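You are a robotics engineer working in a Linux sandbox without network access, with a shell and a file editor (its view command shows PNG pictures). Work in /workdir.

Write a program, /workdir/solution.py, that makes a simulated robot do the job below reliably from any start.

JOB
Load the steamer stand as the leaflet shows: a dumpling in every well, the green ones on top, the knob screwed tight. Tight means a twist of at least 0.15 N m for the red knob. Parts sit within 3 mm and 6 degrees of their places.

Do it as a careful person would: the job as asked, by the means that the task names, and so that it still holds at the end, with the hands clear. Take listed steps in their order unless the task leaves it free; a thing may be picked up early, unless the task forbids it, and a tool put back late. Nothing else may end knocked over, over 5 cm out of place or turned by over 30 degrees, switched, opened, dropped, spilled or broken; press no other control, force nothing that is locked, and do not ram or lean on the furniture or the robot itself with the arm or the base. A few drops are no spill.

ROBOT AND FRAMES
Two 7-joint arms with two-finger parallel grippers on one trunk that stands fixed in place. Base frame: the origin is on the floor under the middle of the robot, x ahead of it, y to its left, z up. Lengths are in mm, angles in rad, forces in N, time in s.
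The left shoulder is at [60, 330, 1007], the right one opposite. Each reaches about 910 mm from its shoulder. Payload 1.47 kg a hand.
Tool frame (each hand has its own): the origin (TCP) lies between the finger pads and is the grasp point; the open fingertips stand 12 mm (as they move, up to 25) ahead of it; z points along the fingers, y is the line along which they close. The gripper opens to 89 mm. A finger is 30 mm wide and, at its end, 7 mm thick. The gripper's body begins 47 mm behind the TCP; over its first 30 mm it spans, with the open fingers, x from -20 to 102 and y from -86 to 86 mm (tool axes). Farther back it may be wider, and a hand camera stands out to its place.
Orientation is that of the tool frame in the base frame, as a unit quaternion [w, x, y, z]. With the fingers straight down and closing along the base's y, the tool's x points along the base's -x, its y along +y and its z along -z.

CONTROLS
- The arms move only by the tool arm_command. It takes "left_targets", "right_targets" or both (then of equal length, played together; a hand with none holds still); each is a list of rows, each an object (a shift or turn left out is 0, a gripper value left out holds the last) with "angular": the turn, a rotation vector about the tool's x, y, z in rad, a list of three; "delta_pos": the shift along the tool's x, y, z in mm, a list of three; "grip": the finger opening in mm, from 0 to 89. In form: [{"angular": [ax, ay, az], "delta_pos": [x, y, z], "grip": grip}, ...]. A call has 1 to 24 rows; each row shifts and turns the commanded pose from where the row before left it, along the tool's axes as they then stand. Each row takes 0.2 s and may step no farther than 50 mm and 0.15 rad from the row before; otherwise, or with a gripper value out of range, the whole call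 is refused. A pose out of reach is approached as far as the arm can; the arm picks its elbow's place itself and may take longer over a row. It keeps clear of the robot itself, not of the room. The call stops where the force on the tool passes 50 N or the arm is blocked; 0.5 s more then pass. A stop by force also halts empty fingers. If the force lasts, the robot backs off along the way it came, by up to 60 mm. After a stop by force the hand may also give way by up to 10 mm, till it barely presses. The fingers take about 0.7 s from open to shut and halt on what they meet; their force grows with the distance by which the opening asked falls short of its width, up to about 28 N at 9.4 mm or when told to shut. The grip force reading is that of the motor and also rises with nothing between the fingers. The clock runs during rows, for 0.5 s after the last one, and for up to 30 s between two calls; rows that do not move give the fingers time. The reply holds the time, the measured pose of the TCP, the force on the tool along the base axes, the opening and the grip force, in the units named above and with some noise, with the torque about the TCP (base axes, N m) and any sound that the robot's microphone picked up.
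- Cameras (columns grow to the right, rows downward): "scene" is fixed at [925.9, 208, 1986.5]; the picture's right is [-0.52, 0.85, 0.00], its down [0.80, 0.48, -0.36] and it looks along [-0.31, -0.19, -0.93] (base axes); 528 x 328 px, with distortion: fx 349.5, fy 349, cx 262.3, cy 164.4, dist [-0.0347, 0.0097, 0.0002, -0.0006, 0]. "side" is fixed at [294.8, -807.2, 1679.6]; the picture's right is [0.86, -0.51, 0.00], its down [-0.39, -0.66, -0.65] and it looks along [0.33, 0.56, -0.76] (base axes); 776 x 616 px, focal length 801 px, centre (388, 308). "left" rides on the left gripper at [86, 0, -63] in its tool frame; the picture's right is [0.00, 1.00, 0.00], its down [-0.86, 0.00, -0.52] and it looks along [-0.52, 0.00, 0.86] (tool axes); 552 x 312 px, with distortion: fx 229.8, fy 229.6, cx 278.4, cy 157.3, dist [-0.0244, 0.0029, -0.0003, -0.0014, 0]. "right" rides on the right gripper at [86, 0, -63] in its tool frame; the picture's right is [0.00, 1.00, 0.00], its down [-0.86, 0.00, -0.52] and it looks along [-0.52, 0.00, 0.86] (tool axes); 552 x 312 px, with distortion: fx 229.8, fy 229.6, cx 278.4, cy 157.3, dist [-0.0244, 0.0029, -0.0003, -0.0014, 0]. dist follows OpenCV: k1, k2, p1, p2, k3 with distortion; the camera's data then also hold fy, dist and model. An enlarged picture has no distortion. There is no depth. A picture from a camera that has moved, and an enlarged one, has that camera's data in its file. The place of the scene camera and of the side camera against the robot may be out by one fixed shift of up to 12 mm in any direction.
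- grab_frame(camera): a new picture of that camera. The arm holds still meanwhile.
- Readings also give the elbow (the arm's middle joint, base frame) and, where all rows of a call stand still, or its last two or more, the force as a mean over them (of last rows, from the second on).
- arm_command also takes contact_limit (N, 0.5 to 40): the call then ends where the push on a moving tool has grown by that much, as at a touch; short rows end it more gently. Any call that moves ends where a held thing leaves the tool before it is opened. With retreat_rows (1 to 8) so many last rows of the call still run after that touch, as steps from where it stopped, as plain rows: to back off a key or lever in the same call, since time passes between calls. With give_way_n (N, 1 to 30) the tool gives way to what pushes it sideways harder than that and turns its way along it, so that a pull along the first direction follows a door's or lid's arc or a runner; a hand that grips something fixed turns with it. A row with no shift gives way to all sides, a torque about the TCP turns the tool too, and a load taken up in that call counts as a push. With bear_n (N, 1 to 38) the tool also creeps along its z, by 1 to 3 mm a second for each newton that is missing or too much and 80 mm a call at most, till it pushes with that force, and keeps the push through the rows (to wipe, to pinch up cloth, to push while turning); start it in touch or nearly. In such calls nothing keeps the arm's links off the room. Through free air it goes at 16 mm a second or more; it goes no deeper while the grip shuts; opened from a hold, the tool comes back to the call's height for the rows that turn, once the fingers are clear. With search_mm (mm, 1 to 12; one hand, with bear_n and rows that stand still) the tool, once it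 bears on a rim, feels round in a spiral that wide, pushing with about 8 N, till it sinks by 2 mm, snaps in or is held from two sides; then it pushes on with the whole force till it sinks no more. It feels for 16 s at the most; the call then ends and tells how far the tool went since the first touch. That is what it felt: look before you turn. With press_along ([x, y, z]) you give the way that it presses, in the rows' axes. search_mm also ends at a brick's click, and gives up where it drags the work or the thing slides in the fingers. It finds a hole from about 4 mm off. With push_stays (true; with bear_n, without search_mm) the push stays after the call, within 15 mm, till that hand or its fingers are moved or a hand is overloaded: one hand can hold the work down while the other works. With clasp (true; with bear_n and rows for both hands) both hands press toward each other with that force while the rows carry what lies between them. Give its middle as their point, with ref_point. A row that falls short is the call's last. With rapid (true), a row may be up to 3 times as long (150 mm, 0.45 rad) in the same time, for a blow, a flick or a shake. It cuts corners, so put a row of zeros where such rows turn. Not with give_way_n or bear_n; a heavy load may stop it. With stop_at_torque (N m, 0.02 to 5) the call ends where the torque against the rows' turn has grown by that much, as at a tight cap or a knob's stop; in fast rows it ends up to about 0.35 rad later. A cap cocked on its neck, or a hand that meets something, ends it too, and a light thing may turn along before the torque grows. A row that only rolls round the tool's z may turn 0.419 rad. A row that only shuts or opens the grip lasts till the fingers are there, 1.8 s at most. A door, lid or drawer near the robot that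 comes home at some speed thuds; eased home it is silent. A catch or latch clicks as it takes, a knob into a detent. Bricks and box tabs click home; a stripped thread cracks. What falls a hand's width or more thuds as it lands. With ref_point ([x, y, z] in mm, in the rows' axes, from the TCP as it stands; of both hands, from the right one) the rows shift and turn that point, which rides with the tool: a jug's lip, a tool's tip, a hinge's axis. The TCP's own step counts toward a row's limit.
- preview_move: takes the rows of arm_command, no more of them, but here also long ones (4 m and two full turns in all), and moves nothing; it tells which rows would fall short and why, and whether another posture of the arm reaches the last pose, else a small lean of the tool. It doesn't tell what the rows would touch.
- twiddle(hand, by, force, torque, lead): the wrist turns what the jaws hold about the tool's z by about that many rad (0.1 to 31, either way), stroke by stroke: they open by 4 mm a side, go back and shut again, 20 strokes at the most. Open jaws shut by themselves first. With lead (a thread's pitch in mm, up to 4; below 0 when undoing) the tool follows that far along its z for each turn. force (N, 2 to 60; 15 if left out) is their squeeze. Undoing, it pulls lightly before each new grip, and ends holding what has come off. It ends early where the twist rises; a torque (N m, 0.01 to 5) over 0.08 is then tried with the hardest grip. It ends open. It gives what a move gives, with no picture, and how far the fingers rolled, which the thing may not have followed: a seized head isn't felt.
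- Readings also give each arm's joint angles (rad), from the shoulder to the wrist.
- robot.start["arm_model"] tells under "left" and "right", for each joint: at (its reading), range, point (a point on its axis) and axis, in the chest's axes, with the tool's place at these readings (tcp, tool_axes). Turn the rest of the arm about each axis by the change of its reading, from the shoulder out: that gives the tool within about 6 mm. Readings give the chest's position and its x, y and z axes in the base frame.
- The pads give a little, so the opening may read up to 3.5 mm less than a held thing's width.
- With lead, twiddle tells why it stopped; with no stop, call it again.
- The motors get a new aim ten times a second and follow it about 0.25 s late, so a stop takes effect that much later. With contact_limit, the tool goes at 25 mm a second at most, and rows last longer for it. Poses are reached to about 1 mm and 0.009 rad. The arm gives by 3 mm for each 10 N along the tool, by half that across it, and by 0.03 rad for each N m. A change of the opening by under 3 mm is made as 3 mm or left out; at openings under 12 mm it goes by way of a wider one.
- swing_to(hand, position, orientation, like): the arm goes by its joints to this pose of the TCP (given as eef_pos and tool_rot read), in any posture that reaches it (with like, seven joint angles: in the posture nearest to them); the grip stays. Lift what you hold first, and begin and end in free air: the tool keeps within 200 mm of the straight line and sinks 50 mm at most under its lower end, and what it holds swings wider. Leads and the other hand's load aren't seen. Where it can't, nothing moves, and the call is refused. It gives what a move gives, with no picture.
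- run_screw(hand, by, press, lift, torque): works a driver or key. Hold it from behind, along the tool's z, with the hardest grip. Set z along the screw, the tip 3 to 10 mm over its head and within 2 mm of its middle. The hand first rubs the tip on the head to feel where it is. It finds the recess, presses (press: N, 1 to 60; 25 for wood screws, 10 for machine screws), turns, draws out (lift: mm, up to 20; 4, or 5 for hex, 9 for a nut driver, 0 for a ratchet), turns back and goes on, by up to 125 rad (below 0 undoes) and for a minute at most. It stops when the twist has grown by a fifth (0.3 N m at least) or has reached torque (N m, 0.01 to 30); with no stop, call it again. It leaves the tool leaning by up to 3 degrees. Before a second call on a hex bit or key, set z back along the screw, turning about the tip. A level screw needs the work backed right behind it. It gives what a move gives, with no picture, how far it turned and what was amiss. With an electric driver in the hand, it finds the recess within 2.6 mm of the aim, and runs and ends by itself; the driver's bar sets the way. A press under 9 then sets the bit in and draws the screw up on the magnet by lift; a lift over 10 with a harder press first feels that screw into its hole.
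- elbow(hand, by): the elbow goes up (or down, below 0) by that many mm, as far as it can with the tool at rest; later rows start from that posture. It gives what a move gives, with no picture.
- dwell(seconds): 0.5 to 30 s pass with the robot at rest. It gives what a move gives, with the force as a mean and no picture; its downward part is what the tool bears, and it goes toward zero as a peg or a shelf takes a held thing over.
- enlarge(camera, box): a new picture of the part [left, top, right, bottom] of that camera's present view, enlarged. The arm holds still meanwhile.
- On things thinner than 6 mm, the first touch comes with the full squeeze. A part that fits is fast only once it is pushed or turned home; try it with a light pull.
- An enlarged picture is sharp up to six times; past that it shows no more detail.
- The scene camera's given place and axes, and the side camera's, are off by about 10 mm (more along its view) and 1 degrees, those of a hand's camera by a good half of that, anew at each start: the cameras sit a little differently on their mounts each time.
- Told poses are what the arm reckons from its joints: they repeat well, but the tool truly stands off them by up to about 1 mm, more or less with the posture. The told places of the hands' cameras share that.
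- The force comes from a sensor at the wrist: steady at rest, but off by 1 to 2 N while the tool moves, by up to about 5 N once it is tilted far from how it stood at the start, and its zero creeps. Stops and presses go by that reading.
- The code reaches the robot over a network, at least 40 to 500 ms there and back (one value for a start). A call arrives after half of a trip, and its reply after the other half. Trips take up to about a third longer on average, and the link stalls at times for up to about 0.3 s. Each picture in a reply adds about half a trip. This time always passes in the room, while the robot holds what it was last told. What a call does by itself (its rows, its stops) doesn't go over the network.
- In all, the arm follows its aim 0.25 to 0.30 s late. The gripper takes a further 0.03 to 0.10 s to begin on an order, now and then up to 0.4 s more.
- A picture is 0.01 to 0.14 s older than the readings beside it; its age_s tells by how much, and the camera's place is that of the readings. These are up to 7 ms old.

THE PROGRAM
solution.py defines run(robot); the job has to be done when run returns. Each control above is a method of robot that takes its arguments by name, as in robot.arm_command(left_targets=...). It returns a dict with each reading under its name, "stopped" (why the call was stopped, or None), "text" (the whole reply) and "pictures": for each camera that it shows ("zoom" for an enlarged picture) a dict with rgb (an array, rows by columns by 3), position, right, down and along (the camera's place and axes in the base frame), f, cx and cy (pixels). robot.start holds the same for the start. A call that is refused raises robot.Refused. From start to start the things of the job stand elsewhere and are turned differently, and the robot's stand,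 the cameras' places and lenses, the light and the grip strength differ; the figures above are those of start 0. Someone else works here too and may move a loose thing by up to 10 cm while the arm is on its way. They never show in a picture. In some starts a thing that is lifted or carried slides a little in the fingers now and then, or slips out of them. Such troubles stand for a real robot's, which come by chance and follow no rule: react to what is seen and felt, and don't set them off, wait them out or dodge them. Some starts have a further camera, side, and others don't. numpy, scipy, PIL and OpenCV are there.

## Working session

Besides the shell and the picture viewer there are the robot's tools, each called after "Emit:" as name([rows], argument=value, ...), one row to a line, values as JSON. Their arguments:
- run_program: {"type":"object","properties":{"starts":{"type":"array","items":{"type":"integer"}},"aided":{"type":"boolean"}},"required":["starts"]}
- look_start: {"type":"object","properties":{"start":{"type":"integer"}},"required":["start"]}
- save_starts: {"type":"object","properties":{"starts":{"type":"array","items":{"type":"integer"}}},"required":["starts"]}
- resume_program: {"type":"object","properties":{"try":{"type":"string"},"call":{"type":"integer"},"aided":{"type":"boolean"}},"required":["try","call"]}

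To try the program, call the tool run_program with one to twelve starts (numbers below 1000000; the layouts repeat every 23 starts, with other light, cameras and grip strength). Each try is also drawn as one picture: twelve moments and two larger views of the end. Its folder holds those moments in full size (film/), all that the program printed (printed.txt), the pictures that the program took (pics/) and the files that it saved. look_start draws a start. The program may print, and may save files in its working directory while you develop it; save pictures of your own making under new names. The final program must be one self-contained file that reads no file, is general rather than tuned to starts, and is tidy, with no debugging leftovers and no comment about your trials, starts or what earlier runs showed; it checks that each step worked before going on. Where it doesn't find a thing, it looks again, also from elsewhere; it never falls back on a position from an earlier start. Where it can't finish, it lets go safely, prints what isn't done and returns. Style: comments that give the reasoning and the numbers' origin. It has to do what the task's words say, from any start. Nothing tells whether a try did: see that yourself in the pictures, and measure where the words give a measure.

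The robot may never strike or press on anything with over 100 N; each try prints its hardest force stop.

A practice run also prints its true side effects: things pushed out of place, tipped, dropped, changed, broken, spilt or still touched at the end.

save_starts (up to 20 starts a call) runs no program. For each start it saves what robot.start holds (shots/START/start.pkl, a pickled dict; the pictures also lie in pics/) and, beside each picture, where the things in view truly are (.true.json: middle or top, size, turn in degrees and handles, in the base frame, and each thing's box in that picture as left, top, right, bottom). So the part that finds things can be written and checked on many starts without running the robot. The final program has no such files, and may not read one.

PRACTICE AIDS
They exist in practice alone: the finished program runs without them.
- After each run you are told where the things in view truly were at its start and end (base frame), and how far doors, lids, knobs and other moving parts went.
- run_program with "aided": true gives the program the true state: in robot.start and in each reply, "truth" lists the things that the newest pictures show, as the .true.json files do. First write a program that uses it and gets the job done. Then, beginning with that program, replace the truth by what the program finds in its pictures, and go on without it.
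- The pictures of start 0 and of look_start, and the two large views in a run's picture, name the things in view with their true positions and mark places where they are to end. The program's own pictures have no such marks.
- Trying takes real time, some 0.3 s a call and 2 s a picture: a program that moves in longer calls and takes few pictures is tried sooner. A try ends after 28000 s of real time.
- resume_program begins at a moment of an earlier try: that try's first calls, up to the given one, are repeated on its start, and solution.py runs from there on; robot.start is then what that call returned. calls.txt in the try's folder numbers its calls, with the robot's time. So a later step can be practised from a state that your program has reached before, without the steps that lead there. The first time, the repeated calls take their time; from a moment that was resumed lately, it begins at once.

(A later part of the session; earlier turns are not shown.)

```bash
cd /workdir && sed -n 84,104p runs/041_start157/dbg.txt | cut -c1-200; sed -n 1200,1640p solution.py
```

```text
   settle [ 0.29  0.13 -0.92] [0.29 0.23 0.08] 
  enter [0. 0.] True [ -0.21   0.03 -11.62] [-0.8  0.4 -0.5] [ 0.2 -0.2]
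  down [-0.01 -0.37  1.88] [-0.8  0.6 -0.7]
  seated [-0.48 -0.35  0.14] 0.87 tilt 0.0 yaw 45.0 <[-0.39  1.41  0.14] 0 -21.0>
8 plate left [566. 301. 778.] tilt 0 pitch 0 [ 0.  72.  24.6] ('final', np.float64(857.5), 0) mark -0.0 clock 88.8
  hover [-0.41 -0.29  0.28] 24 <[-0.22 -0.94  1.13] 0 -70.0>
   settle [-0.82  0.43  0.32] [ 0.28  0.33 -0.58] [-0.12 -0.67  0.52] 
  grip 6.5 27.2 err [ 0.08 -0.17  0.82]
  rim [ 8.42 -1.47 -0.  ] 0.43 <[ 9.71 -0.82  0.5 ] 0 -91.0>
  rod [-0.11  1.5  -0.  ] 0.46 [638.6   -9.32 932.  ]
  held [-0.18 69.14 29.8 ] moved [-0.56 -2.6   7.63] turn [6.39 0.08 0.06] 24 6.1 <[-0.98 -0.52  1.02] 7 -90.0>
   settle [-0.4  -0.67  0.35] [-0.4   0.23 -0.05] 
   !! left stopped in row 11 (left hand): the force on the tool changed by as much as was asked; the commanded pose now l [] [638.5  60.8 964.6] [-0.2  0.1  0.5]
   !! left stopped in row 8 (left hand): the force on the tool changed by as much as was asked; the commanded pose now li [] [638.9  61.  963.2] [-0.6  0.3  1.1]
  enter [0. 0.] False [ 0.6  -0.27 -5.05] [-0.6  0.3  1.1] [0.  0.4]
   settle [-0.5  -0.07 -0.75] [-0.5   0.13  0.45] 
   !! left stopped in row 12 (left hand): the force on the tool changed by as much as was asked; the commanded pose now l [] [640.6  60.9 963.9] [-0.3  0.2  1.1]
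   !! left stopped in row 8 (left hand): the force on the tool changed by as much as was asked; the commanded pose now li [] [639.7  61.5 963. ] [-0.5  0.3  1.5]
  enter [1.5 0. ] False [ 1.4   0.23 -5.25] [-0.5  0.3  1.5] [-0.2  0.1]
   settle [ 0.15 -0.36 -1.15] [ 0.05 -0.36 -0.15] 
   !! left stopped in row 12 (left hand): the force on the tool changed by as much as was asked; the commanded pose now l [] [639.2  62.5 963.9] [ 0.  -0.1  0.6]
        for start in range(0, len(ps), 24):
            part = slice(start, start + 24)
            span = tips[part].reshape(-1, 3).T[..., None]
            points = self.columns[:, within(self.columns, span.min(1) - enough, span.max(1) + enough)]
            local = np.swapaxes(Rs[part], 1, 2).astype(np.float32) @ (points - ps[part, :, None].astype(np.float32))
            pose, index = np.nonzero(within(local, low.min(1) - enough, high.max(1) + enough))
            local = np.ascontiguousarray(local[pose, :, index].T)[:, None]
            out = np.maximum(low - local, local - high)
            distance = np.sqrt(np.square(np.maximum(out, 0)).sum(0)) + np.minimum(out.max(0), 0)
            np.minimum.at(least, start + pose, distance.min(0))
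        # The wrist and the forearm that rises from it, as two balls.
        wrist = arm.wrist(ps, Rs)
        for centre in wrist, wrist + 110 * unit(unit((arm.shoulder - wrist) * [1, 1, 0]) + 0.6 * UP):
            least = np.minimum(least, self.tall.query(centre, distance_upper_bound=100)[0] - 68)
        return least

    @cached_property
    def tall(self):
        return cKDTree(self.points[self.points[:, 2] > BOARD_Z + 50])

    def hidden(self, thing, eye):
        """The share of a thing that other things hide from an eye."""
        sight = unit(thing.centre - eye)
        offsets = self.points - thing.centre
        offsets = offsets[(offsets @ sight < -5) & (self.points[:, 2] > BOARD_Z)]
        across = (offsets - np.outer(offsets @ sight, sight)) @ swing(sight)[:, :2]
        cells = np.floor(across[np.linalg.norm(across, axis=1) < 22] / 8)
        return min(len(np.unique(cells, axis=0)) / 24, 1)

    def rate(self, arm, ps, Rs, gap, ways, length, least):
        """Marks for working poses that are reached by a straight move of this length; -inf if unfit."""
        slack = np.minimum(arm.slack(ps, Rs), arm.slack(ps - length * ways, Rs))
        roll, wrist = arm.roll_room(ps, Rs), arm.wrist(ps, Rs)
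        fit = (slack > 4) & (roll > 25) & (Rs[:, 2, 2] < -0.4) & arm.clear_of_trunk(wrist)
        room = np.full(len(ps), ROOMY)
        for back in np.r_[0, np.arange(12, length, 24), length]:
            if fit.any():
                room[fit] = np.minimum(room[fit], self.clearance(arm, (ps - back * ways)[fit], Rs[fit], hand_boxes(gap)))
                fit &= room >= least
        return np.where(fit, room - ROOMY + np.minimum(slack / 40 - 1, 0) + np.minimum(roll / 70 - 1, 0), -np.inf)

    def route(self, arm, p, R, boxes):
        """Three legs to a pose (up, across and down), as low as leaves 12 mm of room on the way."""
        ends = self.clearance(arm, np.array([arm.p, p]), np.array([arm.R, R]), boxes, 12)
        best = (-np.inf, None)
        for level in np.arange(max(arm.p[2], p[2]), 1130, 25):
            for lean in 0, 1:      # straight up and down, or else along the fingers
                over = [q + (level - q[2]) * (r[:, 2] / r[2, 2] if lean else UP) for q, r in ((arm.p, arm.R), (p, R))]
                over = [arm.tucked(q, r) for q, r in zip(over, (arm.R, R))]
                ps, Rs = arm.sweep((over[0], arm.R), arm.present_twist(), over[1], R)
                legs = [(np.linspace(arm.p, over[0], 8), np.array([arm.R] * 8)), (arm.tucked(ps, Rs), Rs),
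                        (np.linspace(over[1], p, 8), np.array([R] * 8))]
                # Close by either end, the room that is there has to do.
                gone = [np.linalg.norm(ps - q, axis=1) for q in (arm.p, p)]
                needs = [min(ends[0], 5) - 1, np.minimum(np.minimum(*(e - 1 + d / 4 for e, d in zip(ends, gone))), 12),
                         min(ends[1], 5) - 1]
                spare = min((self.clearance(arm, *leg, boxes, 12) - need).min() for leg, need in zip(legs, needs))
                if spare >= 0:
                    return legs
                best = max(best, (spare, legs), key=lambda pair: pair[0])
        if best[0] < -8:
            raise Trouble("no free way for the hand")
        return best[1]

    def gate(self, arm, p, R, boxes):
        """The place from which to go level to a pose beside the rod, so that the way there is lowest."""
        def summit(q):
            try:
                return self.route(arm, q, R, boxes)[1][0][0, 2]
            except Trouble:
                return np.inf

        needs = np.minimum(self.clearance(arm, p[None], R[None], boxes, 10) - 1 + np.linspace(0, 100, 11) / 8, 10)
        gates = [q for q in p + ring(100, 18) if arm.slack(q, R) > 8 and arm.clear_of_trunk(arm.wrist(q, R))
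                 and (self.clearance(arm, np.linspace(p, q, 11), np.array([R] * 11), boxes, 10) >= needs).all()]
        return min([p] + sorted(gates, key=lambda q: np.linalg.norm(q - arm.p))[:6], key=summit)

    def kept_low(self, arm, legs, boxes):
        """These legs, no higher anywhere than they need be."""
        ps, Rs = (np.concatenate(column) for column in zip(*legs))
        hanging = -(Rs[:, 2] @ corners(boxes).reshape(-1, 3).T).min(1)
        limit = np.maximum(min(ps[0, 2], ps[-1, 2]), BOARD_Z + LOW + hanging)
        need = 12 + arm.held.kind.radius / 4        # the part may have slid or drooped
        z, free = ps[:, 2].copy(), np.pad(np.ones(len(ps) - 2, bool), 1)
        while (free := free & (z > limit)).any():
            lower = np.maximum(z - 15, limit)
            free[free] = self.clearance(arm, np.c_[ps[:, :2], lower][free], Rs[free], boxes, need) >= need
            z[free] = lower[free]
        # One climb and one descent, two poses early and late since rows cut corners.
        z = np.minimum(np.maximum.accumulate(z), np.maximum.accumulate(z[::-1])[::-1])
        ps[:, 2] = np.minimum(ps[:, 2], ndimage.maximum_filter1d(z, 5))
        ends = np.cumsum([len(leg[0]) for leg in legs[:-1]])
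        return list(zip(np.split(ps, ends), np.split(Rs, ends)))


class Goals:
    """Poses in which a part may be let go: every place with every frame.  The hand comes down by `rise`."""

    def __init__(self, places, frames, rise, final):
        rows = [(place + UP * lift, frame, cost + more) for place, cost in places for frame, lift, more in frames]
        self.centres, self.frames, self.costs = map(np.array, zip(*rows))
        self.rise, self.final = rise, final

    def rate(self, arm, hold, room, least):
        ps, Rs = hold.poses(self.centres, self.frames)
        ways = np.tile(-UP, (len(ps), 1))
        return ps, Rs, room.rate(arm, ps, Rs, hold.grip.opening, ways, self.rise, least) - self.costs


@dataclass(eq=False)
class Plan:
    arm: Arm
    thing: Thing
    hold: Hold
    pick: tuple         # the tool's pose at the part
    way: np.ndarray     # the direction in which it gets there
    goal: Thing         # the part as it is to be let go
    R: np.ndarray       # the tool's orientation there
    final: bool         # whether that is on the stand
    mark: float


def plan_move(arm, thing, room, goals, least, rng):
    """The best way for an arm to take a part to one of the goals with `least` mm of room, or None."""
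    grasps = thing.frame @ turn(UP, np.arange(45, 360, 90) if thing.kind is PLATE else np.arange(0, 360, 15))
    if thing.kind is not PLATE and tilt_of(thing.axis) > 10:       # so that some grasps close exactly level
        grasps = turn(UP, bearing(thing.axis)) @ turn((0, 1, 0), tilt_of(thing.axis)) @ turn(UP, np.arange(0, 360, 15))
    if thing.kind in SPACERS:                                       # either end may go up
        grasps = np.concatenate([grasps, grasps @ turn((1, 0, 0), 180)])
    best = None
    for hold in HOLDS[thing.kind]:
        if best and best.mark > -hold.cost - goals.costs.min() - 0.4:
            break
        if goals.final and thing.kind is KNOB and (hold.pitch or hold.spot[0]):     # it has to turn about the tool's z
            continue
        ps, Rs = hold.poses(thing.centre, grasps)
        ways = np.concatenate([np.tile(-UP, (len(ps), 1)), Rs[:, :, 2]])
        ps, Rs = np.concatenate([ps, ps]), np.concatenate([Rs, Rs])
        picks = room.rate(arm, ps, Rs, hold.grip.opening, ways, BACK, least)
        picks += (0.1 + thing.misses) * (rng.random(len(ps)) - 1) - 0.2 * (1 + ways[:, 2] > 0.01)
        if picks.max() == -np.inf or best and best.mark > picks.max() - hold.cost - goals.costs.min():
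            continue
        qs, Qs, places = goals.rate(arm, hold, room, max(least, 2))
        # Among equals, the pair with the least turn of the wrist between them.
        marks = picks[:, None] + places - abs(arm.twist(ps, Rs)[:, None] - arm.twist(qs, Qs)) / 600 - hold.cost
        i, j = np.unravel_index(marks.argmax(), marks.shape)
        if marks[i, j] > (best.mark if best else -np.inf):
            goal = Thing(thing.kind, goals.centres[j], goals.frames[j])
            best = Plan(arm, thing, hold, (ps[i], Rs[i]), ways[i], goal, Qs[j], goals.final, marks[i, j])
    return best


def redirect(plan, room, goals):
    """The plan with another goal for the part in the hand, or None."""
    _, Qs, marks = goals.rate(plan.arm, plan.hold, room, 2)
    j = marks.argmax()
    goal = Thing(plan.thing.kind, goals.centres[j], goals.frames[j])
    return replace(plan, goal=goal, R=Qs[j], final=goals.final) if marks[j] > -np.inf else None


# ----------------------------------------------------------------------------------------------
# The job
# ----------------------------------------------------------------------------------------------
LEAFLET = [SHORT, PLATE, *[WHEAT] * 4, LONG, PLATE, *[WHEAT] * 4, LONG, PLATE, *[GREEN] * 4, SHORT, KNOB]
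TWIST = 0.2            # N m: midway between the 0.15 asked for and the 0.25 at which the loaded stand turns along
ATTEMPTS = 24          # for each step; a dumpling that lies on its top takes four even if all goes well
TURNS = np.arange(0, 360, 15)
WHOLE, CLEAR = [0, 0, 552, 312], [140, 40, 416, 196]      # a hand camera's view, and the part free of fingers
SCAN = [(151, (100, 300, 500)), (15, (600, 400, 200, 0)), (-131, (100, 300, 500))]     # that part lies 58 mm ahead


class Job:
    def __init__(self, robot):
        self.robot = robot
        self.arms = [Arm(robot, "left"), Arm(robot, "right")]
        self.table = Table()
        self.loose = []            # the parts that are still to be put on
        self.phantoms = []         # parts that a close look did not bear out: moved since, or flour or print
        self.stand = None
        self.home = None           # the stand in its own place, while it has been carried aside
        self.load = []             # the parts on the stand, in order
        self.stale = True          # whether things may lie otherwise than is known
        self.plan = None           # the last plan on which a part was picked up
        self.rng = np.random.default_rng(0)

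    # ---- the state of the stand ----
    @property
    def tier(self):
        """The topmost plate on the stand."""
        return next((thing for thing in self.load[::-1] if thing.kind is PLATE), None)

    def wanted(self, kind):
        return LEAFLET[len(self.load):].count(kind)

    def seat(self, kind):
        """A part of this kind as it would sit next on the rod.  The leaflet has the wells on the diagonals."""
        height = sum(HUB if t.kind is PLATE else t.kind.height for t in self.load if t.kind not in DUMPLINGS)
        yaw = bearing(self.tier.frame[:, 0]) if self.tier else 45.0
        return standing(kind, self.stand.centre, BOARD_Z + FOOT.height + height, yaw)

    def empty_wells(self):
        filled = [t.centre for t in self.load if t.kind in DUMPLINGS and t.centre[2] > self.tier.centre[2]]
        return [well for well in self.tier.place(WELLS) if all(apart(well, centre) > 20 for centre in filled)]

    def shift_stand(self, point, yaw=0.0):
        R = turn(UP, yaw)
        shift = (point - R @ self.stand.centre) * [1, 1, 0]
        self.stand, *self.load = (thing.carried(shift, R) for thing in (self.stand, *self.load))

    def room(self, without=None):
        return Room(self.table, [thing for thing in (self.stand, *self.load, *self.loose) if thing is not without])

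    # ---- getting about ----
    def park(self, arm):
        self.let_go(arm)
        self.climb(arm)
        arm.retire()

    def make_way(self, arm):
        """Before an arm sets out: the other one steps aside, and a posture that has flipped over is undone."""
        self.park(self.arms[arm is self.arms[0]])
        if arm.flipped:
            self.park(arm)

    def climb(self, arm):
        """Up to where the hand passes over the rod."""
        if arm.p[2] < ROD_TOP + 45:
            self.travel(arm, arm.tucked(np.r_[min(arm.p[0], self.stand.centre[0] + 60), arm.p[1], 1010], arm.R), arm.R)

    def travel(self, arm, p, R, opening=None):
        """To a pose by a way that clears all that is known to stand about."""
        gap = arm.gap if opening is None else opening
        if gap < arm.gap - 3:
            arm.grip(opening)
        room, step = self.room(), 49
        legs = room.route(arm, p, R, arm.boxes(gap))
        if arm.held:
            legs, step = room.kept_low(arm, legs, arm.boxes(gap)), 30
        for leg in legs:
            last = leg is legs[-1]
            if last or np.linalg.norm(leg[0][-1] - arm.p) > 1 or not np.allclose(leg[1][-1], arm.R, atol=0.01):
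                arm.follow(*leg, step=step, rest=2 * last, grip=opening if leg is not legs[0] else None)
            if leg is legs[1]:
                arm.lift_elbow()

    def overhead(self, arm, x, y, slant=0.0):
        """The camera 340 mm over this place on the board: the fingers then clear the rod by 45 mm."""
        arm.fly(*arm.camera.pose_for(np.array([x, y, BOARD_Z + 340]), 0, 180, slant))

    # ---- looking round ----
    def get_bearings(self):
        """Calibrate the cameras and find the board."""
        views = []
        for arm in self.arms:
            arm.retire()
        for arm in self.arms:
            for x, y, enough in (740, 260, 0.64), (620, 260, 0.64), (700, 120, 0.55), (700, 420, 0.45):
                self.overhead(arm, x, arm.side * y)       # each place gives the fingers another background
                if arm.camera.calibrate() >= enough:
                    break
            else:
                raise Lost(f"the {arm.name} camera does not see its fingers clearly")
            self.overhead(arm, 620, arm.side * 260)
            views.append(arm.camera.shoot(WHOLE))
            measure_tint(arm.camera, views[-1:])
            self.park(arm)
        self.table.find_board(views)

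    def scan(self, rows, slant=0.0):
        """Overlapping close views, each 230 mm by 408, and wide ones of what stands behind the board.

        Rows give the camera's places from the board's middle.  Later scans are offset, to see other sides."""
        views, wide = [], []
        middle = self.table.middle + [0, 0 if self.stand is None else self.rng.uniform(-40, 40)]
        for arm in self.arms:
            self.make_way(arm)
            self.climb(arm)
            arm.grip(89)
            for x, ys in rows:
                for y in ys:       # any nearer, and the wrist would meet the trunk
                    self.overhead(arm, max(middle[0] + x, 440), middle[1] + arm.side * y, slant)
                    views.append(arm.camera.shoot(CLEAR))
                    if x > Table.HALF[0]:
                        wide.append(arm.camera.shoot(WHOLE))
            if not slant:
                measure_tint(arm.camera, [view for view in views if view.camera is arm.camera and view.C[0] > 500])
            self.park(arm)
        return views, wide

    def survey(self):
        """Find the stand, the loose parts and the furniture anew."""
        views, wide = self.scan(SCAN)
        if self.stand is None:
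            self.table.find_board(views + wide)
        plates = self.table.find_plates(views)
        self.find_stand(views, plates)
        found = plates + self.table.find_parts(views, self.tier)
        # A part that has rolled under the rim of a bowl shows only at a slant.
        if any(sum(t.kind is kind and t.match > 0.65 for t in self.sift(found)) < self.wanted(kind) for kind in SMALL):
            views += self.scan([(70, (400, 200, 0))], -8)[0]
            found = plates + self.table.find_parts(views, self.tier)
        self.loose = list(self.sift(found))
        self.table.find_furniture(views + wide, [self.stand, *self.loose])

    def sift(self, found):
        """The loose ones among these parts, with what is known of them from before."""
        for thing in found:
            at_its_place = lambda things, reach: [
                t for t in things if t.kind is thing.kind and np.linalg.norm(t.centre - thing.centre) < reach]
            if known := at_its_place(self.loose, 5):
                yield known[0]
            elif not at_its_place(self.load, 12) and not self.on_rod(thing):
                # At the outset a part well inside the board stands; one at its edge, or a new one, may have tumbled.
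                sure = not self.loose + self.load and tilt_of(thing.axis) < 10 and self.table.inset(thing.centre) > 9
                yield replace(thing, sure=thing.sure or sure and thing.match > 0.7,
                              match=thing.match - 0.3 * len(at_its_place(self.phantoms, 15)))

    def find_stand(self, views, plates):
        tier = self.tier
        for disc_fit, near in self.table.discs(views, *((PLATE, tier.bottom(), [tier.centre]) if tier else (FOOT, BOARD_Z))):
            if disc_fit.match > 0.3 and self.table.inset(disc_fit.centre) > 0 and all(
                    apart(disc_fit.centre, plate.centre) > 70 for plate in plates):
                self.stand = self.stand or standing(FOOT, disc_fit.centre, BOARD_Z)
                self.shift_stand(disc_fit.centre)
                if tier:
                    fits = [fit_vents(near, replace(self.tier, frame=tier.frame @ turn(UP, yaw)), (3, 3, 0.5, 0.5, 20))
                            for yaw in (0, 15, -15, 30, -30, 45)]
                    fit = max(fits, key=lambda fit: fit.match)
                    self.shift_stand(disc_fit.centre, wrap(bearing(fit.frame[:, 0]) - bearing(tier.frame[:, 0]), 90))
                return
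        raise Lost("the stand is not to be seen")

    def snap(self, arm, point, radius):
        """A close view of a point, without what the rod and the parts hide there."""
        view = arm.camera.shoot_at(point, radius)
        rod = lathe([(5.5, BOARD_Z), (5.5, ROD_TOP + 1)]) + self.stand.centre * [1, 1, 0]
        depth = (rod - view.C) @ unit(point - view.C)
        view.cover(rod[(depth > 10) & (depth < np.linalg.norm(point - view.C) - 12)])
        for thing in self.load + self.loose:
            if thing.kind is not PLATE and 40 < (thing.centre - view.C) @ unit(point - view.C) < np.linalg.norm(point - view.C) - 25:
                view.cover(thing.place(thing.kind.shell))
        return view

    def swap(self, old, new):
        self.loose[self.loose.index(old)] = new
        return new

    def strike_off(self, thing):
        self.loose.remove(thing)
        self.phantoms.append(thing)
        raise Lost(f"a {thing.kind.name} is not where it was")

    def look_round(self, thing, slants):
        """Close views of a thing from ever other sides, at the first of these slants where there is room."""
        room, options = self.room(thing), []
        for arm in self.arms:
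            for rank, slant in enumerate(slants):
                for distance in 170, 220, 280:
                    ps, Rs = arm.camera.pose_for(thing.centre, distance, TURNS, slant)
                    marks = room.rate(arm, ps, Rs, 60, np.tile(-UP, (len(ps), 1)), 12, 5)
                    marks += 0.3 * self.rng.random(len(ps)) - rank - distance / 100 - apart(arm.shoulder, thing.centre) / 300
                    options += [(mark - 8 * room.hidden(thing, p + R @ arm.camera.place), arm, p, R)
                                for p, R, mark in zip(ps, Rs, marks) if mark > -np.inf]
        if not options:
            raise Trouble(f"there is no room to look at the {thing.kind.name}")
        while options:
            _, arm, p, R = options.pop(np.argmax([option[0] for option in options]))
            self.make_way(arm)
            self.travel(arm, p, R, 60)
            yield self.snap(arm, thing.centre, max(thing.kind.radius + 18, 34))
            sight = R @ CAMERA_AXES[:, 2]
            options = [(mark - 5 * (sight @ Q @ CAMERA_AXES[:, 2]) ** 2 - (other is not arm), other, q, Q)
                       for mark, other, q, Q in options]

    def on_rod(self, thing):
        """A loose part can't come nearer to the rod's axis than its own radius and the rod's."""
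        return apart(thing.centre, self.stand.centre) < thing.kind.radius + ROD.radius - 1

    def on_tier(self, thing):
        return self.tier is not None and apart(thing.centre, self.tier.centre) < PLATE.radius and thing.centre[2] > self.tier.centre[2]

    def inspect(self, thing):
        """Find out which way up a part lies."""
        floors = self.table.floors(thing.centre)
        if self.on_tier(thing):
            floors = [self.tier.place(WELLS[0])[2]]
        elif apart(thing.centre, self.stand.centre) < FOOT.radius:
            floors = [BOARD_Z + FOOT.height]
        if thing.kind in DUMPLINGS:      # its flat base shows only from low down
            views, fit = [], replace(thing, match=0.0)
            for view in islice(self.look_round(thing, (72, 62, 45, 25)), 4):
                views.append(view)
                fit, lead = dumpling_pose(views, thing)
                if lead > 0.08:
                    break
        else:
            views = list(islice(self.look_round(thing, (45, 60, 25)), 2))
            fit = best_pose(views, thing.kind, thing.centre, floors, 0.9)
        lift = min((floor - fit.bottom() for floor in floors), key=abs)      # the floors are known better than that
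        fit.centre = fit.centre + UP * lift * (abs(lift) < 4)
        if fit.match < 0.4 or coloured_share(views, fit) < 0.25 or self.on_rod(fit):
            self.strike_off(thing)
        return self.swap(thing, replace(thing, centre=fit.centre, frame=fit.frame, sure=True))

    def strays(self):
        """The parts that lie loose on the top plate."""
        return [thing for kind in SMALL for thing in self.stock(kind) if self.on_tier(thing)]

    def adopt(self, kind):
        """Whether a dumpling that was left or dropped on the top plate proves to sit in a well, as it should."""
        for thing in [t for t in self.strays() if t.kind is kind and kind in DUMPLINGS]:
            thing = thing if thing.sure else self.inspect(thing)
            # The collar leaves it 2 mm of play; one that rides on the collar is at least 5 mm off.
            if tilt_of(thing.axis) < 10 and min(apart(well, thing.centre) for well in self.empty_wells()) < 3.5:
                self.loose.remove(thing)
                self.load.append(thing)
                return True
        return False

    # ---- choosing ----
    def final_goals(self, kind):
        seat = self.seat(kind)
        frames = [(frame, 0, 0) for frame in turn(UP, TURNS)]
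        if kind in DUMPLINGS:      # the farthest well first: it has the fewest ways to be reached
            well = max(self.empty_wells(), key=lambda well: min(apart(well, arm.shoulder) for arm in self.arms))
            # Where the hand can't get past the rod, the dumpling may lean towards the robot and drop the last bit.
            poses = [(np.eye(3), 0, 0), (np.eye(3), 4, 1.5)] + [
                (turn(heading(pivot), 10), drop, 1 + drop / 4) for pivot in (225, 270, 315) for drop in (3, 7)]
            frames = [(lean @ frame, drop, cost) for lean, drop, cost in poses for frame in turn(UP, np.arange(0, 360, 10))]
            return Goals([(well + UP * kind.height / 2, 0)], frames, BACK, True)
        if kind is KNOB:
            frames += [(turn(heading(270), 2) @ frame, 0, 2) for frame in turn(UP, TURNS)]      # 8 mm more reach
            return Goals([(standing(kind, seat.centre, ROD_TOP - 10).centre, 0)], frames, 20, True)
        if kind is PLATE:
            frames = [(seat.frame @ turn(UP, yaw), 0, 0) for yaw in range(45, 360, 90)]
        drops = (0,) if kind is PLATE else (2, 8, 14, 20)      # a spacer may slide the last bit by itself
        return Goals([(seat.centre + UP * drop, drop / 10) for drop in drops], frames, ROD_TOP + 15 - seat.bottom(), True)

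    def spare_goals(self, thing, anyhow):
        """Free places on the board, where a part is set down to be taken again in a better way."""
        kind = thing.kind
```

```bash
cd /workdir && sed -n 1640,2144p solution.py
```

```text
        kind = thing.kind
        points = Table.GRID[::6, ::6].reshape(-1, 2)
        points = points[self.table.inset(points) > kind.radius + 18]
        others = [t for t in (self.stand, self.home or self.stand, *self.loose) if t is not thing]
        free = np.min([apart(points, t.centre[:2]) - t.kind.radius - 12 * (t.kind is FOOT) for t in others], 0) - kind.radius
        far = np.max([apart(points, arm.shoulder[:2]) for arm in self.arms], 0)
        costs = np.where(free > 12, np.maximum(60 - free, 0) / 20 + np.maximum(far - 630, 0) / 25, np.inf)
        if tilt_of(thing.axis) > 50:       # it may roll by 40 mm, and must not get to the table's edge
            costs += np.maximum(self.table.before(points) + 85, 0) / 12
        places = []
        while len(places) < 4 and costs.min() < np.inf:
            i = costs.argmin()
            places.append((np.r_[points[i], BOARD_Z], costs[i]))
            costs[apart(points, points[i]) < 45] = np.inf
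        # A dumpling rights itself from up to 45 degrees, and has another rest at 71.
        tilts = {0: 0, 28: 0.8} if kind in DUMPLINGS else {0: 0}
        if tilt_of(thing.axis) > 110:      # too far to be turned upright in one move
            tilts |= {71: 2.5, 85: 3.5} if kind in DUMPLINGS else {90: 3}
        if anyhow:                         # as it lies, only out of its corner
            tilts.setdefault(round(tilt_of(thing.axis)), 4)
        frames = []
        for tilt, cost in tilts.items():
            for frame in (turn(UP, TURNS)[:, None] @ turn((0, 1, 0), sorted({tilt, -tilt}))).reshape(-1, 3, 3):
                lift = -Thing(kind, np.zeros(3), frame).bottom()
                frames += [(frame, lift + drop, cost + drop / 3) for drop in ((0, 4) if kind in DUMPLINGS else (0,))]
        return Goals(places, frames, LOW, False)

    def best_plan(self, thing, goals, least, room=None):
        room = room or self.room(thing)
        plans = [plan_move(arm, thing, room, goals, least, self.rng) for arm in self.arms]
        return max(filter(None, plans), key=lambda plan: plan.mark - 0.5 * plan.arm.parked, default=None)

    def stock(self, kind):
        """As many loose parts of a kind as are still wanted, the surest first."""
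        return sorted((t for t in self.loose if t.kind is kind), key=lambda t: -t.match - t.sure)[:self.wanted(kind)]

    def choose(self, kind):
        """A plan for the next part, or None.  Straight to the stand if there is room, else by way of the board."""
        things = self.stock(kind)
        if not things:
            raise Lost(f"no {kind.name} is to be seen")
        # The nearest first, which makes room round the stand.
        things.sort(key=lambda t: (t.misses, not t.sure, apart(t.centre, self.stand.centre)))
        for least in CLEARANCES:
            for final in True, False:
                for i, thing in enumerate(things):
                    ready = [t for t in things if t.sure and tilt_of(t.axis) < 10]
                    if not final and any(t.moves > 1 for t in ready) and least > CLEARANCES[-1]:
                        break        # one stands in the open already, so it is the goal that is tight
                    if not thing.sure:
                        if ready and final:
                            continue
                        thing = things[i] = self.inspect(thing)
                    # Only a dumpling that has been seen to stand goes into a well.
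                    if final and kind in DUMPLINGS and tilt_of(thing.axis) > 10:
                        continue
                    goals = self.final_goals(kind) if final else self.spare_goals(thing, least <= 2 and not thing.moves)
                    if plan := self.best_plan(thing, goals, least):
                        return plan
        return None

    def fetch(self, thing):
        """A plan to bring a part to a free place on the board, or None."""
        thing = thing if thing.sure else self.inspect(thing)
        plans = (self.best_plan(thing, self.spare_goals(thing, least <= 2), least) for least in CLEARANCES)
        return next(filter(None, plans), None)

    def clear_tier(self):
        """A plan to take off what has fallen on the top plate, or None if nothing has."""
        strays = self.strays()
        plan = next(filter(None, map(self.fetch, strays)), None)
        if strays and not plan:
            raise Trouble(f"a {strays[0].kind.name} has fallen on the plate, where it can't be reached")
        return plan

    def forestall(self):
        """A plan to fetch a part that the loaded stand would put out of reach, or None if there is no such part."""
        tower = Room(self.table, [self.stand] + [standing(PLATE, self.stand.centre, z) for z in np.arange(800, ROD_TOP - 17, 23)])
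        for thing in (t for kind in SMALL for t in self.stock(kind)):
            if not thing.moves and thing.misses < 2 and apart(thing.centre, self.stand.centre + [150, 0, 0]) < 230:
                thing = thing if thing.sure or self.table.inset(thing.centre) > 0 else self.inspect(thing)
                if not self.best_plan(thing, self.spare_goals(thing, True), 2, tower) and (plan := self.fetch(thing)):
                    return plan
        return None

    def next_plan(self, kind):
        """What to pick up next; None if the stand has to be carried aside or back first."""
        if self.home:
            things = [t for other in SMALL for t in self.stock(other)
                      if other is kind and not t.moves or apart(t.centre, self.home.centre) < PLATE.radius + other.radius]
            return next(filter(None, map(self.fetch, things)), None)
        # With the first plate on, the stand is still low and there is room on the board.
        return self.clear_tier() or len(self.load) == 2 and self.forestall() or self.choose(kind)

    # ---- carrying the stand aside, for a part that has rolled against it ----
    def rod_grasp(self, shift):
        """The arm and its pose to carry the stand this far by the rod's tip, or None."""
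        p = np.r_[self.stand.centre[:2], ROD_TOP + fingertip(ROD_GRIP.width) - ROD_GRIP.bites[0]]
        room, Rs, ways = self.room(), attitude(TURNS), np.tile(-UP, (len(TURNS), 1))
        marks = np.array([sum(room.rate(arm, np.tile(q, (len(Rs), 1)), Rs, ROD_GRIP.opening, ways, 20, 1)
                              for q in (p, p + shift)) for arm in self.arms])
        i, j = np.unravel_index(marks.argmax(), marks.shape)
        return (self.arms[i], p, Rs[j]) if marks[i, j] > -np.inf else None

    def carry_stand(self, place):
        grasp = self.rod_grasp((place - self.stand.centre) * [1, 1, 0])
        if not grasp:
            raise Lost("the stand's rod can't be reached")
        arm, p, R = grasp
        arm.jaws = ROD_GRIP
        self.make_way(arm)
        self.view_rod(arm, R)
        p[:2] = self.stand.centre[:2]
        self.travel(arm, p + 20 * UP, R, ROD_GRIP.opening)
        arm.settle()
        self.stale = True
        try:
            free = arm.force[2]
            if arm.creep(p):
                arm.settle()
                arm.grip(ROD_GRIP.closed)
            if abs(arm.gap - ROD_GRIP.width) > 3:
                raise Lost("the fingers missed the rod")
            # Just off the board.  A full stand is a little over the 14 N payload, so it slides on the rest of its weight.
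            lift = 2
            while lift < 9 and free - arm.force[2] < 11:
                lift += 1
                arm.line(p + lift * UP, rest=3)
            end = np.r_[place[:2], p[2]]
            for q in np.linspace(p, end, math.ceil(apart(p, end) / 15) + 1):      # dragged by its tip, it would fall over
                arm.line(q + lift * UP, step=5, rest=3)
                if free - arm.force[2] < 2:
                    raise Lost("the stand does not hang in the fingers")
            arm.line(end, step=2, rest=2)
        finally:
            arm.way_out = arm.p + 20 * UP
            self.shift_stand(arm.p)
        arm.grip(ROD_GRIP.opening)
        self.withdraw(arm)

    def make_room(self, kind):
        """Carry the stand to the nearest free place from which it lets the hand at a part of this kind."""
        for shift in (shift for length in (50, 90, 130) for shift in self.rng.permutation(ring(length, 12))):
            way = np.linspace(self.stand.centre, self.stand.centre + shift, 14)
            if self.table.inset(way[-1]) > PLATE.radius and self.rod_grasp(shift) and all(
                    apart(way, t.centre).min() >= min(apart(way[0], t.centre), PLATE.radius + t.kind.radius + 5)
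                    for t in self.loose):
                moved = [t.carried(shift, np.eye(3)) for t in (self.stand, *self.load)]
                for thing in self.stock(kind):
                    room = Room(self.table, moved + [t for t in self.loose if t is not thing])
                    if self.best_plan(thing, self.spare_goals(thing, True), 4, room):
                        self.home, thing.moves = self.stand, 0
                        return self.carry_stand(way[-1])
        for thing in self.stock(kind):
            thing.sure = kind is PLATE
        raise Lost(f"no {kind.name} can be reached")

    def put_stand_back(self):
        if self.home and apart(self.home.centre, self.stand.centre) > 10:
            self.carry_stand(self.home.centre)
        self.home = None

    # ---- handling ----
    def pick(self, plan):
        arm, thing, (p, R) = plan.arm, plan.thing, plan.pick
        kind, grip = thing.kind, plan.hold.grip
        self.plan, arm.jaws = plan, grip
        self.make_way(arm)
        self.travel(arm, p - BACK * plan.way, R, grip.opening)
        view = self.snap(arm, thing.centre, kind.radius + 14)
        if kind is PLATE:
            fit = fit_vents([view], thing, (5, 5, 1, 2, 5))
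            found = fit.match >= 8
        else:
            fit = fit_part(view, thing, 6)
            found = fit.match > 0.3       # a neighbour may hide a third of it
        if not found:
            self.strike_off(thing)
        shift = fit.centre - thing.centre
        thing = self.swap(thing, replace(fit, match=thing.match, misses=thing.misses + 1))
        p, arm.way_out = p + shift, arm.p + shift
        if self.room(thing).clearance(arm, p[None], R[None], hand_boxes(grip.opening))[0] < -2:
            raise Trouble(f"no room for the fingers at the {kind.name}")
        arm.follow([arm.way_out, p - 30 * plan.way], [R, R], step=25, rest=1)
        arm.settle()
        if not arm.creep(p):
            if np.linalg.norm(arm.at - p) > 2:
                thing.sure = kind is PLATE
                raise Lost(f"the fingers met something on the way to the {kind.name}")
            arm.line(arm.at - plan.way, rest=1)
        arm.grip(grip.closed)
        arm.held = thing.seen_from(arm.at, arm.at_R)
        if kind is not PLATE:      # the pads centre it, and square it up
            axis = unit(arm.held.axis * ([0, 1, 0] if plan.hold.endwise else [1, 0, 1]))
            flip = kind in SPACERS and (plan.R @ axis) @ plan.goal.axis < 0
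            arm.held = replace(arm.held, centre=arm.held.centre * [1, 0, 1], frame=swing(-axis if flip else axis))
        if not arm.grips():
            arm.held = None
            raise Lost(f"the fingers missed the {kind.name}")
        self.loose.remove(thing)
        arm.way_out = p - (BACK if kind is PLATE else LOW) * plan.way       # a plate's far edge droops by 20 mm
        self.withdraw(arm, step=12)

    def withdraw(self, arm, step=25):
        if arm.way_out is not None:
            arm.line(arm.way_out, step=step, rest=2)
            arm.way_out = None

    def let_go(self, arm):
        """Draw back from work that was broken off, taking nothing along but a part that is known to be held."""
        if arm.held is None and arm.way_out is not None:
            arm.grip(max(arm.opening, arm.jaws.opening))
        self.withdraw(arm)

    @staticmethod
    def view_held(arm):
        held = arm.see_held()
        # Against flour a dumpling may not stand out; where it lands is checked in any case.
        if held is None and not (arm.held.kind in DUMPLINGS and arm.grips()):
            raise Trouble(f"the {arm.held.kind.name} is not in the fingers as it should be")
        arm.held = held or arm.held

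    @staticmethod
    def aim(arm, goal, R):
        """The tool pose near orientation R that puts the held part at the goal."""
        held = arm.held
        pivot = np.cross(R @ held.axis, goal.axis)
        if held.kind not in DUMPLINGS or np.linalg.norm(pivot) > 0.2:       # a dumpling settles by itself
            R = Rotation.from_rotvec(pivot).as_matrix() @ R
        if held.kind is PLATE:     # its goal's frame is that of the grasp, between two wells
            R = turn(UP, wrap(bearing(goal.frame[:, 0]) + 45 - bearing(R @ held.frame[:, 0]), 90)) @ R
        return goal.centre - R @ held.centre, R

    def lower(self, arm, goal, R, rise=LOW):
        """From above the goal, set the held part down, let go and draw back."""
        p, R = self.aim(arm, goal, R)
        arm.way_out = np.r_[p[:2], arm.p[2]]
        if self.room().clearance(arm, p[None], R[None], hand_boxes(arm.jaws.opening))[0] < -1:
            raise Trouble(f"no room for the fingers to set the {goal.kind.name} down")
        arm.follow([arm.way_out, p + 16 * UP], [R, R], step=20, rest=1)
        arm.settle()
        if not arm.creep(p + 0.7 * UP, step=2) and arm.at[2] > p[2] + 7:
            raise Trouble(f"something is in the way of the {goal.kind.name}")
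        arm.grip(arm.jaws.opening)
        arm.held, arm.way_out = None, p + rise * UP
        self.withdraw(arm)

    def set_aside(self, plan):
        arm, goal = plan.arm, plan.goal
        self.travel(arm, self.aim(arm, goal, plan.R)[0] + LOW * UP, plan.R)
        self.view_held(arm)
        self.lower(arm, goal, plan.R)
        # It settles as it likes, so it is looked at again.  A plate's goal has the frame of the grasp.
        self.loose.append(Thing(goal.kind, goal.centre, goal.frame @ turn(UP, 45), match=1.0,
                                sure=goal.kind is PLATE, moves=plan.thing.moves + 1))

    def fill_well(self, plan):
        arm, goal = plan.arm, plan.goal
        p = self.aim(arm, goal, plan.R)[0]
        self.travel(arm, self.room().gate(arm, p + LOW * UP, plan.R, arm.boxes(arm.gap)), plan.R)
        for height in LOW, BACK:
            arm.line(p + height * UP, step=25, rest=2)
            view = self.snap(arm, self.tier.centre, PLATE.radius)
            plate = fit_vents([view], self.tier, (4, 4, 0.3, 0.3, 3), 8)
            if plate.match >= 4:
                break
        else:        # the rod may hide the last free well
            plate = fit_outline([view], self.tier, (4, 4, 0.3, 0.3), (6, 4, 2), 1.2)
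        self.view_held(arm)
        well = min(plate.place(WELLS), key=lambda well: apart(well, goal.centre))
        if plate.match < 0.35:
            raise Lost("the well is not where it was")
        self.lower(arm, replace(goal, centre=np.r_[well[:2], goal.centre[2]]), plan.R, BACK)
        goal = standing(goal.kind, well, well[2])
        view = self.snap(arm, goal.centre, 32)
        fit = fit_part(view, goal, 4)
        if fit.match < 0.5 or apart(fit.centre, goal.centre) > 2.8:
            self.loose.append(replace(goal, match=1.0))
            raise Trouble(f"the {goal.kind.name} may not sit in the middle of its well")
        self.load.append(replace(fit, frame=np.eye(3)))

    def view_rod(self, arm, R):
        """Find the rod's tip with the hand in its working orientation, so that the arm's errors cancel."""
        tip = np.r_[self.stand.centre[:2], ROD_TOP]
        rim = self.tier or self.stand
        # 18 degrees off the tool's axis, the camera sees past the fingers and what they hold.
        p = tip - R @ [37, 0, 88]
        back = unit(R[:, 0] * [1, 1, 0])      # a hand that leans far has to draw back to see the foot too
        while arm.camera.sight(rim.centre, p, R)[1][1] < 15:
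            p = p + 10 * back
        self.travel(arm, arm.tucked(p, R, 10), R)
        view = self.snap(arm, rim.centre, rim.kind.radius + 15)
        fit = fit_outline([view], rim, (10, 10, 0.3, 0.3), (12, 8, 4, 2), 1.2)
        if fit.match < 0.25:
            raise Lost("the stand is not where it was")
        guess = standing(ROD, fit.centre, ROD_TOP - ROD.height)
        p = np.r_[fit.centre[:2], ROD_TOP] - R @ [37, 0, 88]
        if arm.held and arm.held.kind is PLATE and arm.slack(p, R) < 10:       # drawn in, it would hide the tip
            p = p - 40 * R[:, 0]
        if np.linalg.norm(arm.p - (p := arm.tucked(p, R, 10))) > 8:
            self.travel(arm, p, R)
        view = arm.camera.shoot_at(guess.centre, 22)
        # Short searches from many places: a long one would be drawn to a spacer's stronger edge.
        fit = max((fit_outline([view], guess.carried(shift, np.eye(3)), (2, 2, 0.2, 0.2), (1.2, 0.8), 0.4)
                   for shift in (np.zeros(3), *ring(1.5, 6), *ring(3, 12))), key=lambda fit: fit.match)
        self.shift_stand((fit if fit.match > 0.6 else guess).centre)

    def thread(self, plan):
        """Put the held part over the rod's tip and lead it down."""
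        arm, kind = plan.arm, plan.goal.kind
        self.view_rod(arm, plan.R)
        self.view_held(arm)
        goal = replace(plan.goal, centre=np.r_[self.stand.centre[:2], plan.goal.centre[2]])
        p, R = self.aim(arm, goal, plan.R)
        touch = p + UP * (ROD_TOP - goal.bottom())          # the tool's place where the part meets the tip
        above = touch + UP * (10 if kind is KNOB else 15)
        try:
            self.travel(arm, above, R)
            arm.way_out = above
            miss = self.enter(arm, touch)
            arm.way_out = above + miss
            if kind is KNOB:
                self.shift_stand(arm.held.carried(arm.at, arm.at_R).centre)
            elif arm.creep(p + miss + 8 * UP, step=5, limit=6):
                arm.creep(p + miss + UP, step=2)
        except Slipped:       # right over the rod, it may well have slid on by itself
            if apart(arm.at, touch) > 6:
                raise
            arm.way_out = above
        arm.grip(arm.jaws.opening)
        arm.held = None
        if kind is KNOB:
            self.screw(arm)
        else:
            arm.line(arm.p + UP * min(BACK, arm.way_out[2] - arm.p[2]), step=20, rest=2)
        self.load.append(self.seat(kind))
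        self.check_seat(arm)

    def enter(self, arm, touch):
        """Feel for the rod's tip.  Returns how far aside it was."""
        miss = push = np.zeros(3)
        # The tip's chamfer pushes the bore towards the rod.  Where that doesn't tell, the search goes in rings.
        for tries, spot in enumerate([miss, *ring(1.5, 6), *ring(3, 9)]):
            miss = miss + 0.8 * unit(push) if tries % 4 and np.linalg.norm(push) > 0.8 else spot
            arm.line(touch + miss + 5 * UP, step=10, rest=2)
            arm.settle()
            free = arm.force
            entered = arm.creep(touch + miss - 11 * UP, step=1.3, limit=4.5)
            push = (arm.force - free) * [1, 1, 0]
            if arm.held.kind is KNOB:
                entered = arm.at[2] < touch[2] - THREAD_START + 2
            elif entered and arm.held.kind is PLATE:      # a plate gives way in the fingers rather than be felt
                held = arm.held
                self.view_held(arm)
                entered, arm.held = held.centre[2] - arm.held.centre[2] < 4, held
            if entered:
                return miss
            arm.line(touch + miss + 5 * UP, step=10)
        raise Trouble(f"the {arm.held.kind.name} does not go over the rod")

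    def check_seat(self, arm):
        """See that the last part is down on the one before: as the hand leaves it, else from round about."""
        seat = self.load[-1]
        views = [arm.camera.shoot_at(seat.centre, seat.kind.radius + 18)]
        self.withdraw(arm)
        for play in 0.7, 6:       # mm; if it isn't found at once, the stand may have been pushed along
            views = list(islice(self.look_round(seat, (45, 25, 60)), 2)) if play > 1 else views
            if seat.kind is PLATE:
                fit = fit_vents(views, seat, (play + 1, play + 1, 5, 3, 10))
            else:
                fit = fit_outline(views, seat, (play, play, 5, 0.3), (6 + play, 6, 4, 2, 1.2)[play < 1:])
            found = fit.match >= (8 if seat.kind is PLATE else 0.5)
            # 3 mm are allowed, and 1 for the measurement.  Its image in the steel below may make it seem low.
            if found and -8 < fit.centre[2] - seat.centre[2] < 4:
                if play > 1:
                    self.shift_stand(fit.centre)
                if seat.kind is PLATE:
                    self.load[-1] = standing(PLATE, fit.centre, seat.bottom(), bearing(fit.frame[:, 0]))
                return
        self.load.pop()
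        if found or seat.kind is KNOB:       # a knob that has come tight is on the rod, whatever the pictures say
            raise Failure(f"the {seat.kind.name} is on the rod, but is not seen down in its place")
        raise Lost(f"the {seat.kind.name} is not on the rod")

    def screw(self, arm):
        """Turn the knob, which sits on the rod's tip, till the wrist feels the twist that is asked for."""
        # Unless the wrist turns about the rod itself, the stand walks.  So the hand stands upright and takes
        # the knob anew, as far up the fingers as its reach calls for.
        seat, grip = self.seat(KNOB), GRIPS[KNOB]
        R = swing(-arm.R[:, 2]).T @ arm.R
        homes = seat.centre + np.outer(grip.top - KNOB.height / 2 + fingertip(grip.width) - np.array([12, 18, 24]), UP)
        starts = homes + UP * (ROD_TOP - THREAD_START - seat.bottom())
        best = np.minimum(arm.slack(starts, R), 8).argmax()
        arm.way_out = arm.tucked(starts[best] + 20 * UP, R, 1)
        arm.line(starts[best], R, step=5, rest=1)
        arm.settle()
        for _ in range(6):       # it takes six turns, and a call makes two or three
            before = arm.at
            reply = arm.read(self.robot.twiddle(hand=arm.name, by=25, force=15, torque=TWIST, lead=1.25))
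            arm.p, arm.R = arm.at, arm.at_R
            drift = (arm.at - before) * [1, 1, 0]       # the hand follows the stand if that slides
            arm.way_out = arm.way_out + drift
            self.shift_stand(self.stand.centre + drift)
            if "rose to the torque asked for" in str(reply["stopped"]):
                return
            if arm.gap < KNOB.radius:
                raise Lost("the knob came off the rod")
            if arm.creep(np.r_[arm.p[:2], homes[best, 2] + 3]):        # the open hand keeps up with the sinking knob
                arm.settle()
        raise Failure("the knob turns and turns without coming tight")

    def attempt(self, kind):
        """One move towards the leaflet's next step: it may only bring the part to a better place."""
        arm = next((arm for arm in self.arms if arm.held), None)
        if arm:
            self.make_way(arm)
            plan = (redirect(self.plan, self.room(), self.final_goals(kind)) if self.plan.final else None) or redirect(
                self.plan, self.room(), self.spare_goals(self.plan.thing, True))
            if plan is None:
                raise Trouble(f"there is no place for the {arm.held.kind.name}")
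        elif self.adopt(kind):
            return
        elif plan := self.next_plan(kind):
            self.pick(plan)
        else:
            return self.put_stand_back() if self.home else self.make_room(kind)
        if not plan.final:
            self.set_aside(plan)
        elif kind in DUMPLINGS:
            self.fill_well(plan)
        else:
            self.thread(plan)

    def recover(self):
        """Draw the hands back from whatever went wrong, and look again if things may have moved."""
        for arm in self.arms:
            self.let_go(arm)
            if arm.held and not arm.grips():
                arm.held, self.stale = None, True
        if self.stand is None:
            self.get_bearings()
        if self.stale and any(arm.held for arm in self.arms):
            self.seek_stand()
        elif self.stale:
            self.survey()
        self.stale = False

    def seek_stand(self):
        """While one hand is full, the other looks where the stand has got to."""
        arm = next(arm for arm in self.arms if arm.held is None)
        self.make_way(arm)
        self.climb(arm)
        arm.grip(89)
        views = []
        for x, y in (60, 90), (60, -90), (-60, -90), (-60, 90):
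            self.overhead(arm, max(self.table.middle[0] + x - 58, 440), self.stand.centre[1] + y)
            views.append(arm.camera.shoot(CLEAR))
        self.find_stand(views, [thing for thing in self.loose if thing.kind is PLATE])
        self.park(arm)

    def work(self):
        attempts = [0] * len(LEAFLET)
        while len(self.load) < len(LEAFLET):
            step = len(self.load)
            if attempts[step] >= ATTEMPTS:
                raise Failure(f"the {LEAFLET[step].name} could not be put on")
            try:
                self.recover()
                self.attempt(LEAFLET[step])
                attempts[step] += 1
            except (Trouble, self.robot.Refused) as trouble:
                print(f"Step {step + 1}: {trouble}.")
                self.stale |= isinstance(trouble, Lost)
                attempts[step] += getattr(trouble, "weight", 1)

    def put_down(self, arm):
        """Get rid of a part that is still in hand: on a free place, or else where it was taken from."""
        self.let_go(arm)
        if arm.held:
            self.make_way(arm)
            plan = redirect(self.plan, self.room(), self.spare_goals(self.plan.thing, True))
            goal, R = (plan.goal, plan.R) if plan else (self.plan.thing, self.plan.pick[1])
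            self.travel(arm, self.aim(arm, goal, R)[0] + LOW * UP, R)
            self.lower(arm, goal, R)

    def wind_up(self):
        """Leave the stand in its place, and the hands empty and well away from the work."""
        arms = sorted(self.arms, key=lambda arm: arm.parked) if self.stand else []
        for step, *arguments in [*product([self.put_down], arms), [self.put_stand_back], *product([self.park], arms)]:
            try:
                step(*arguments)
            except (Trouble, self.robot.Refused) as trouble:
                print(f"While clearing away: {trouble}.")


def run(robot):
    job = Job(robot)
    try:
        job.work()
        print("The stand is loaded and its knob is tight.")
    except Failure as failure:
        print(f"Not finished: {failure}.")
        print(f"Still to go on: {', '.join(kind.name for kind in LEAFLET[len(job.load):]) or 'nothing'}.")
    finally:
        job.wind_up()
```

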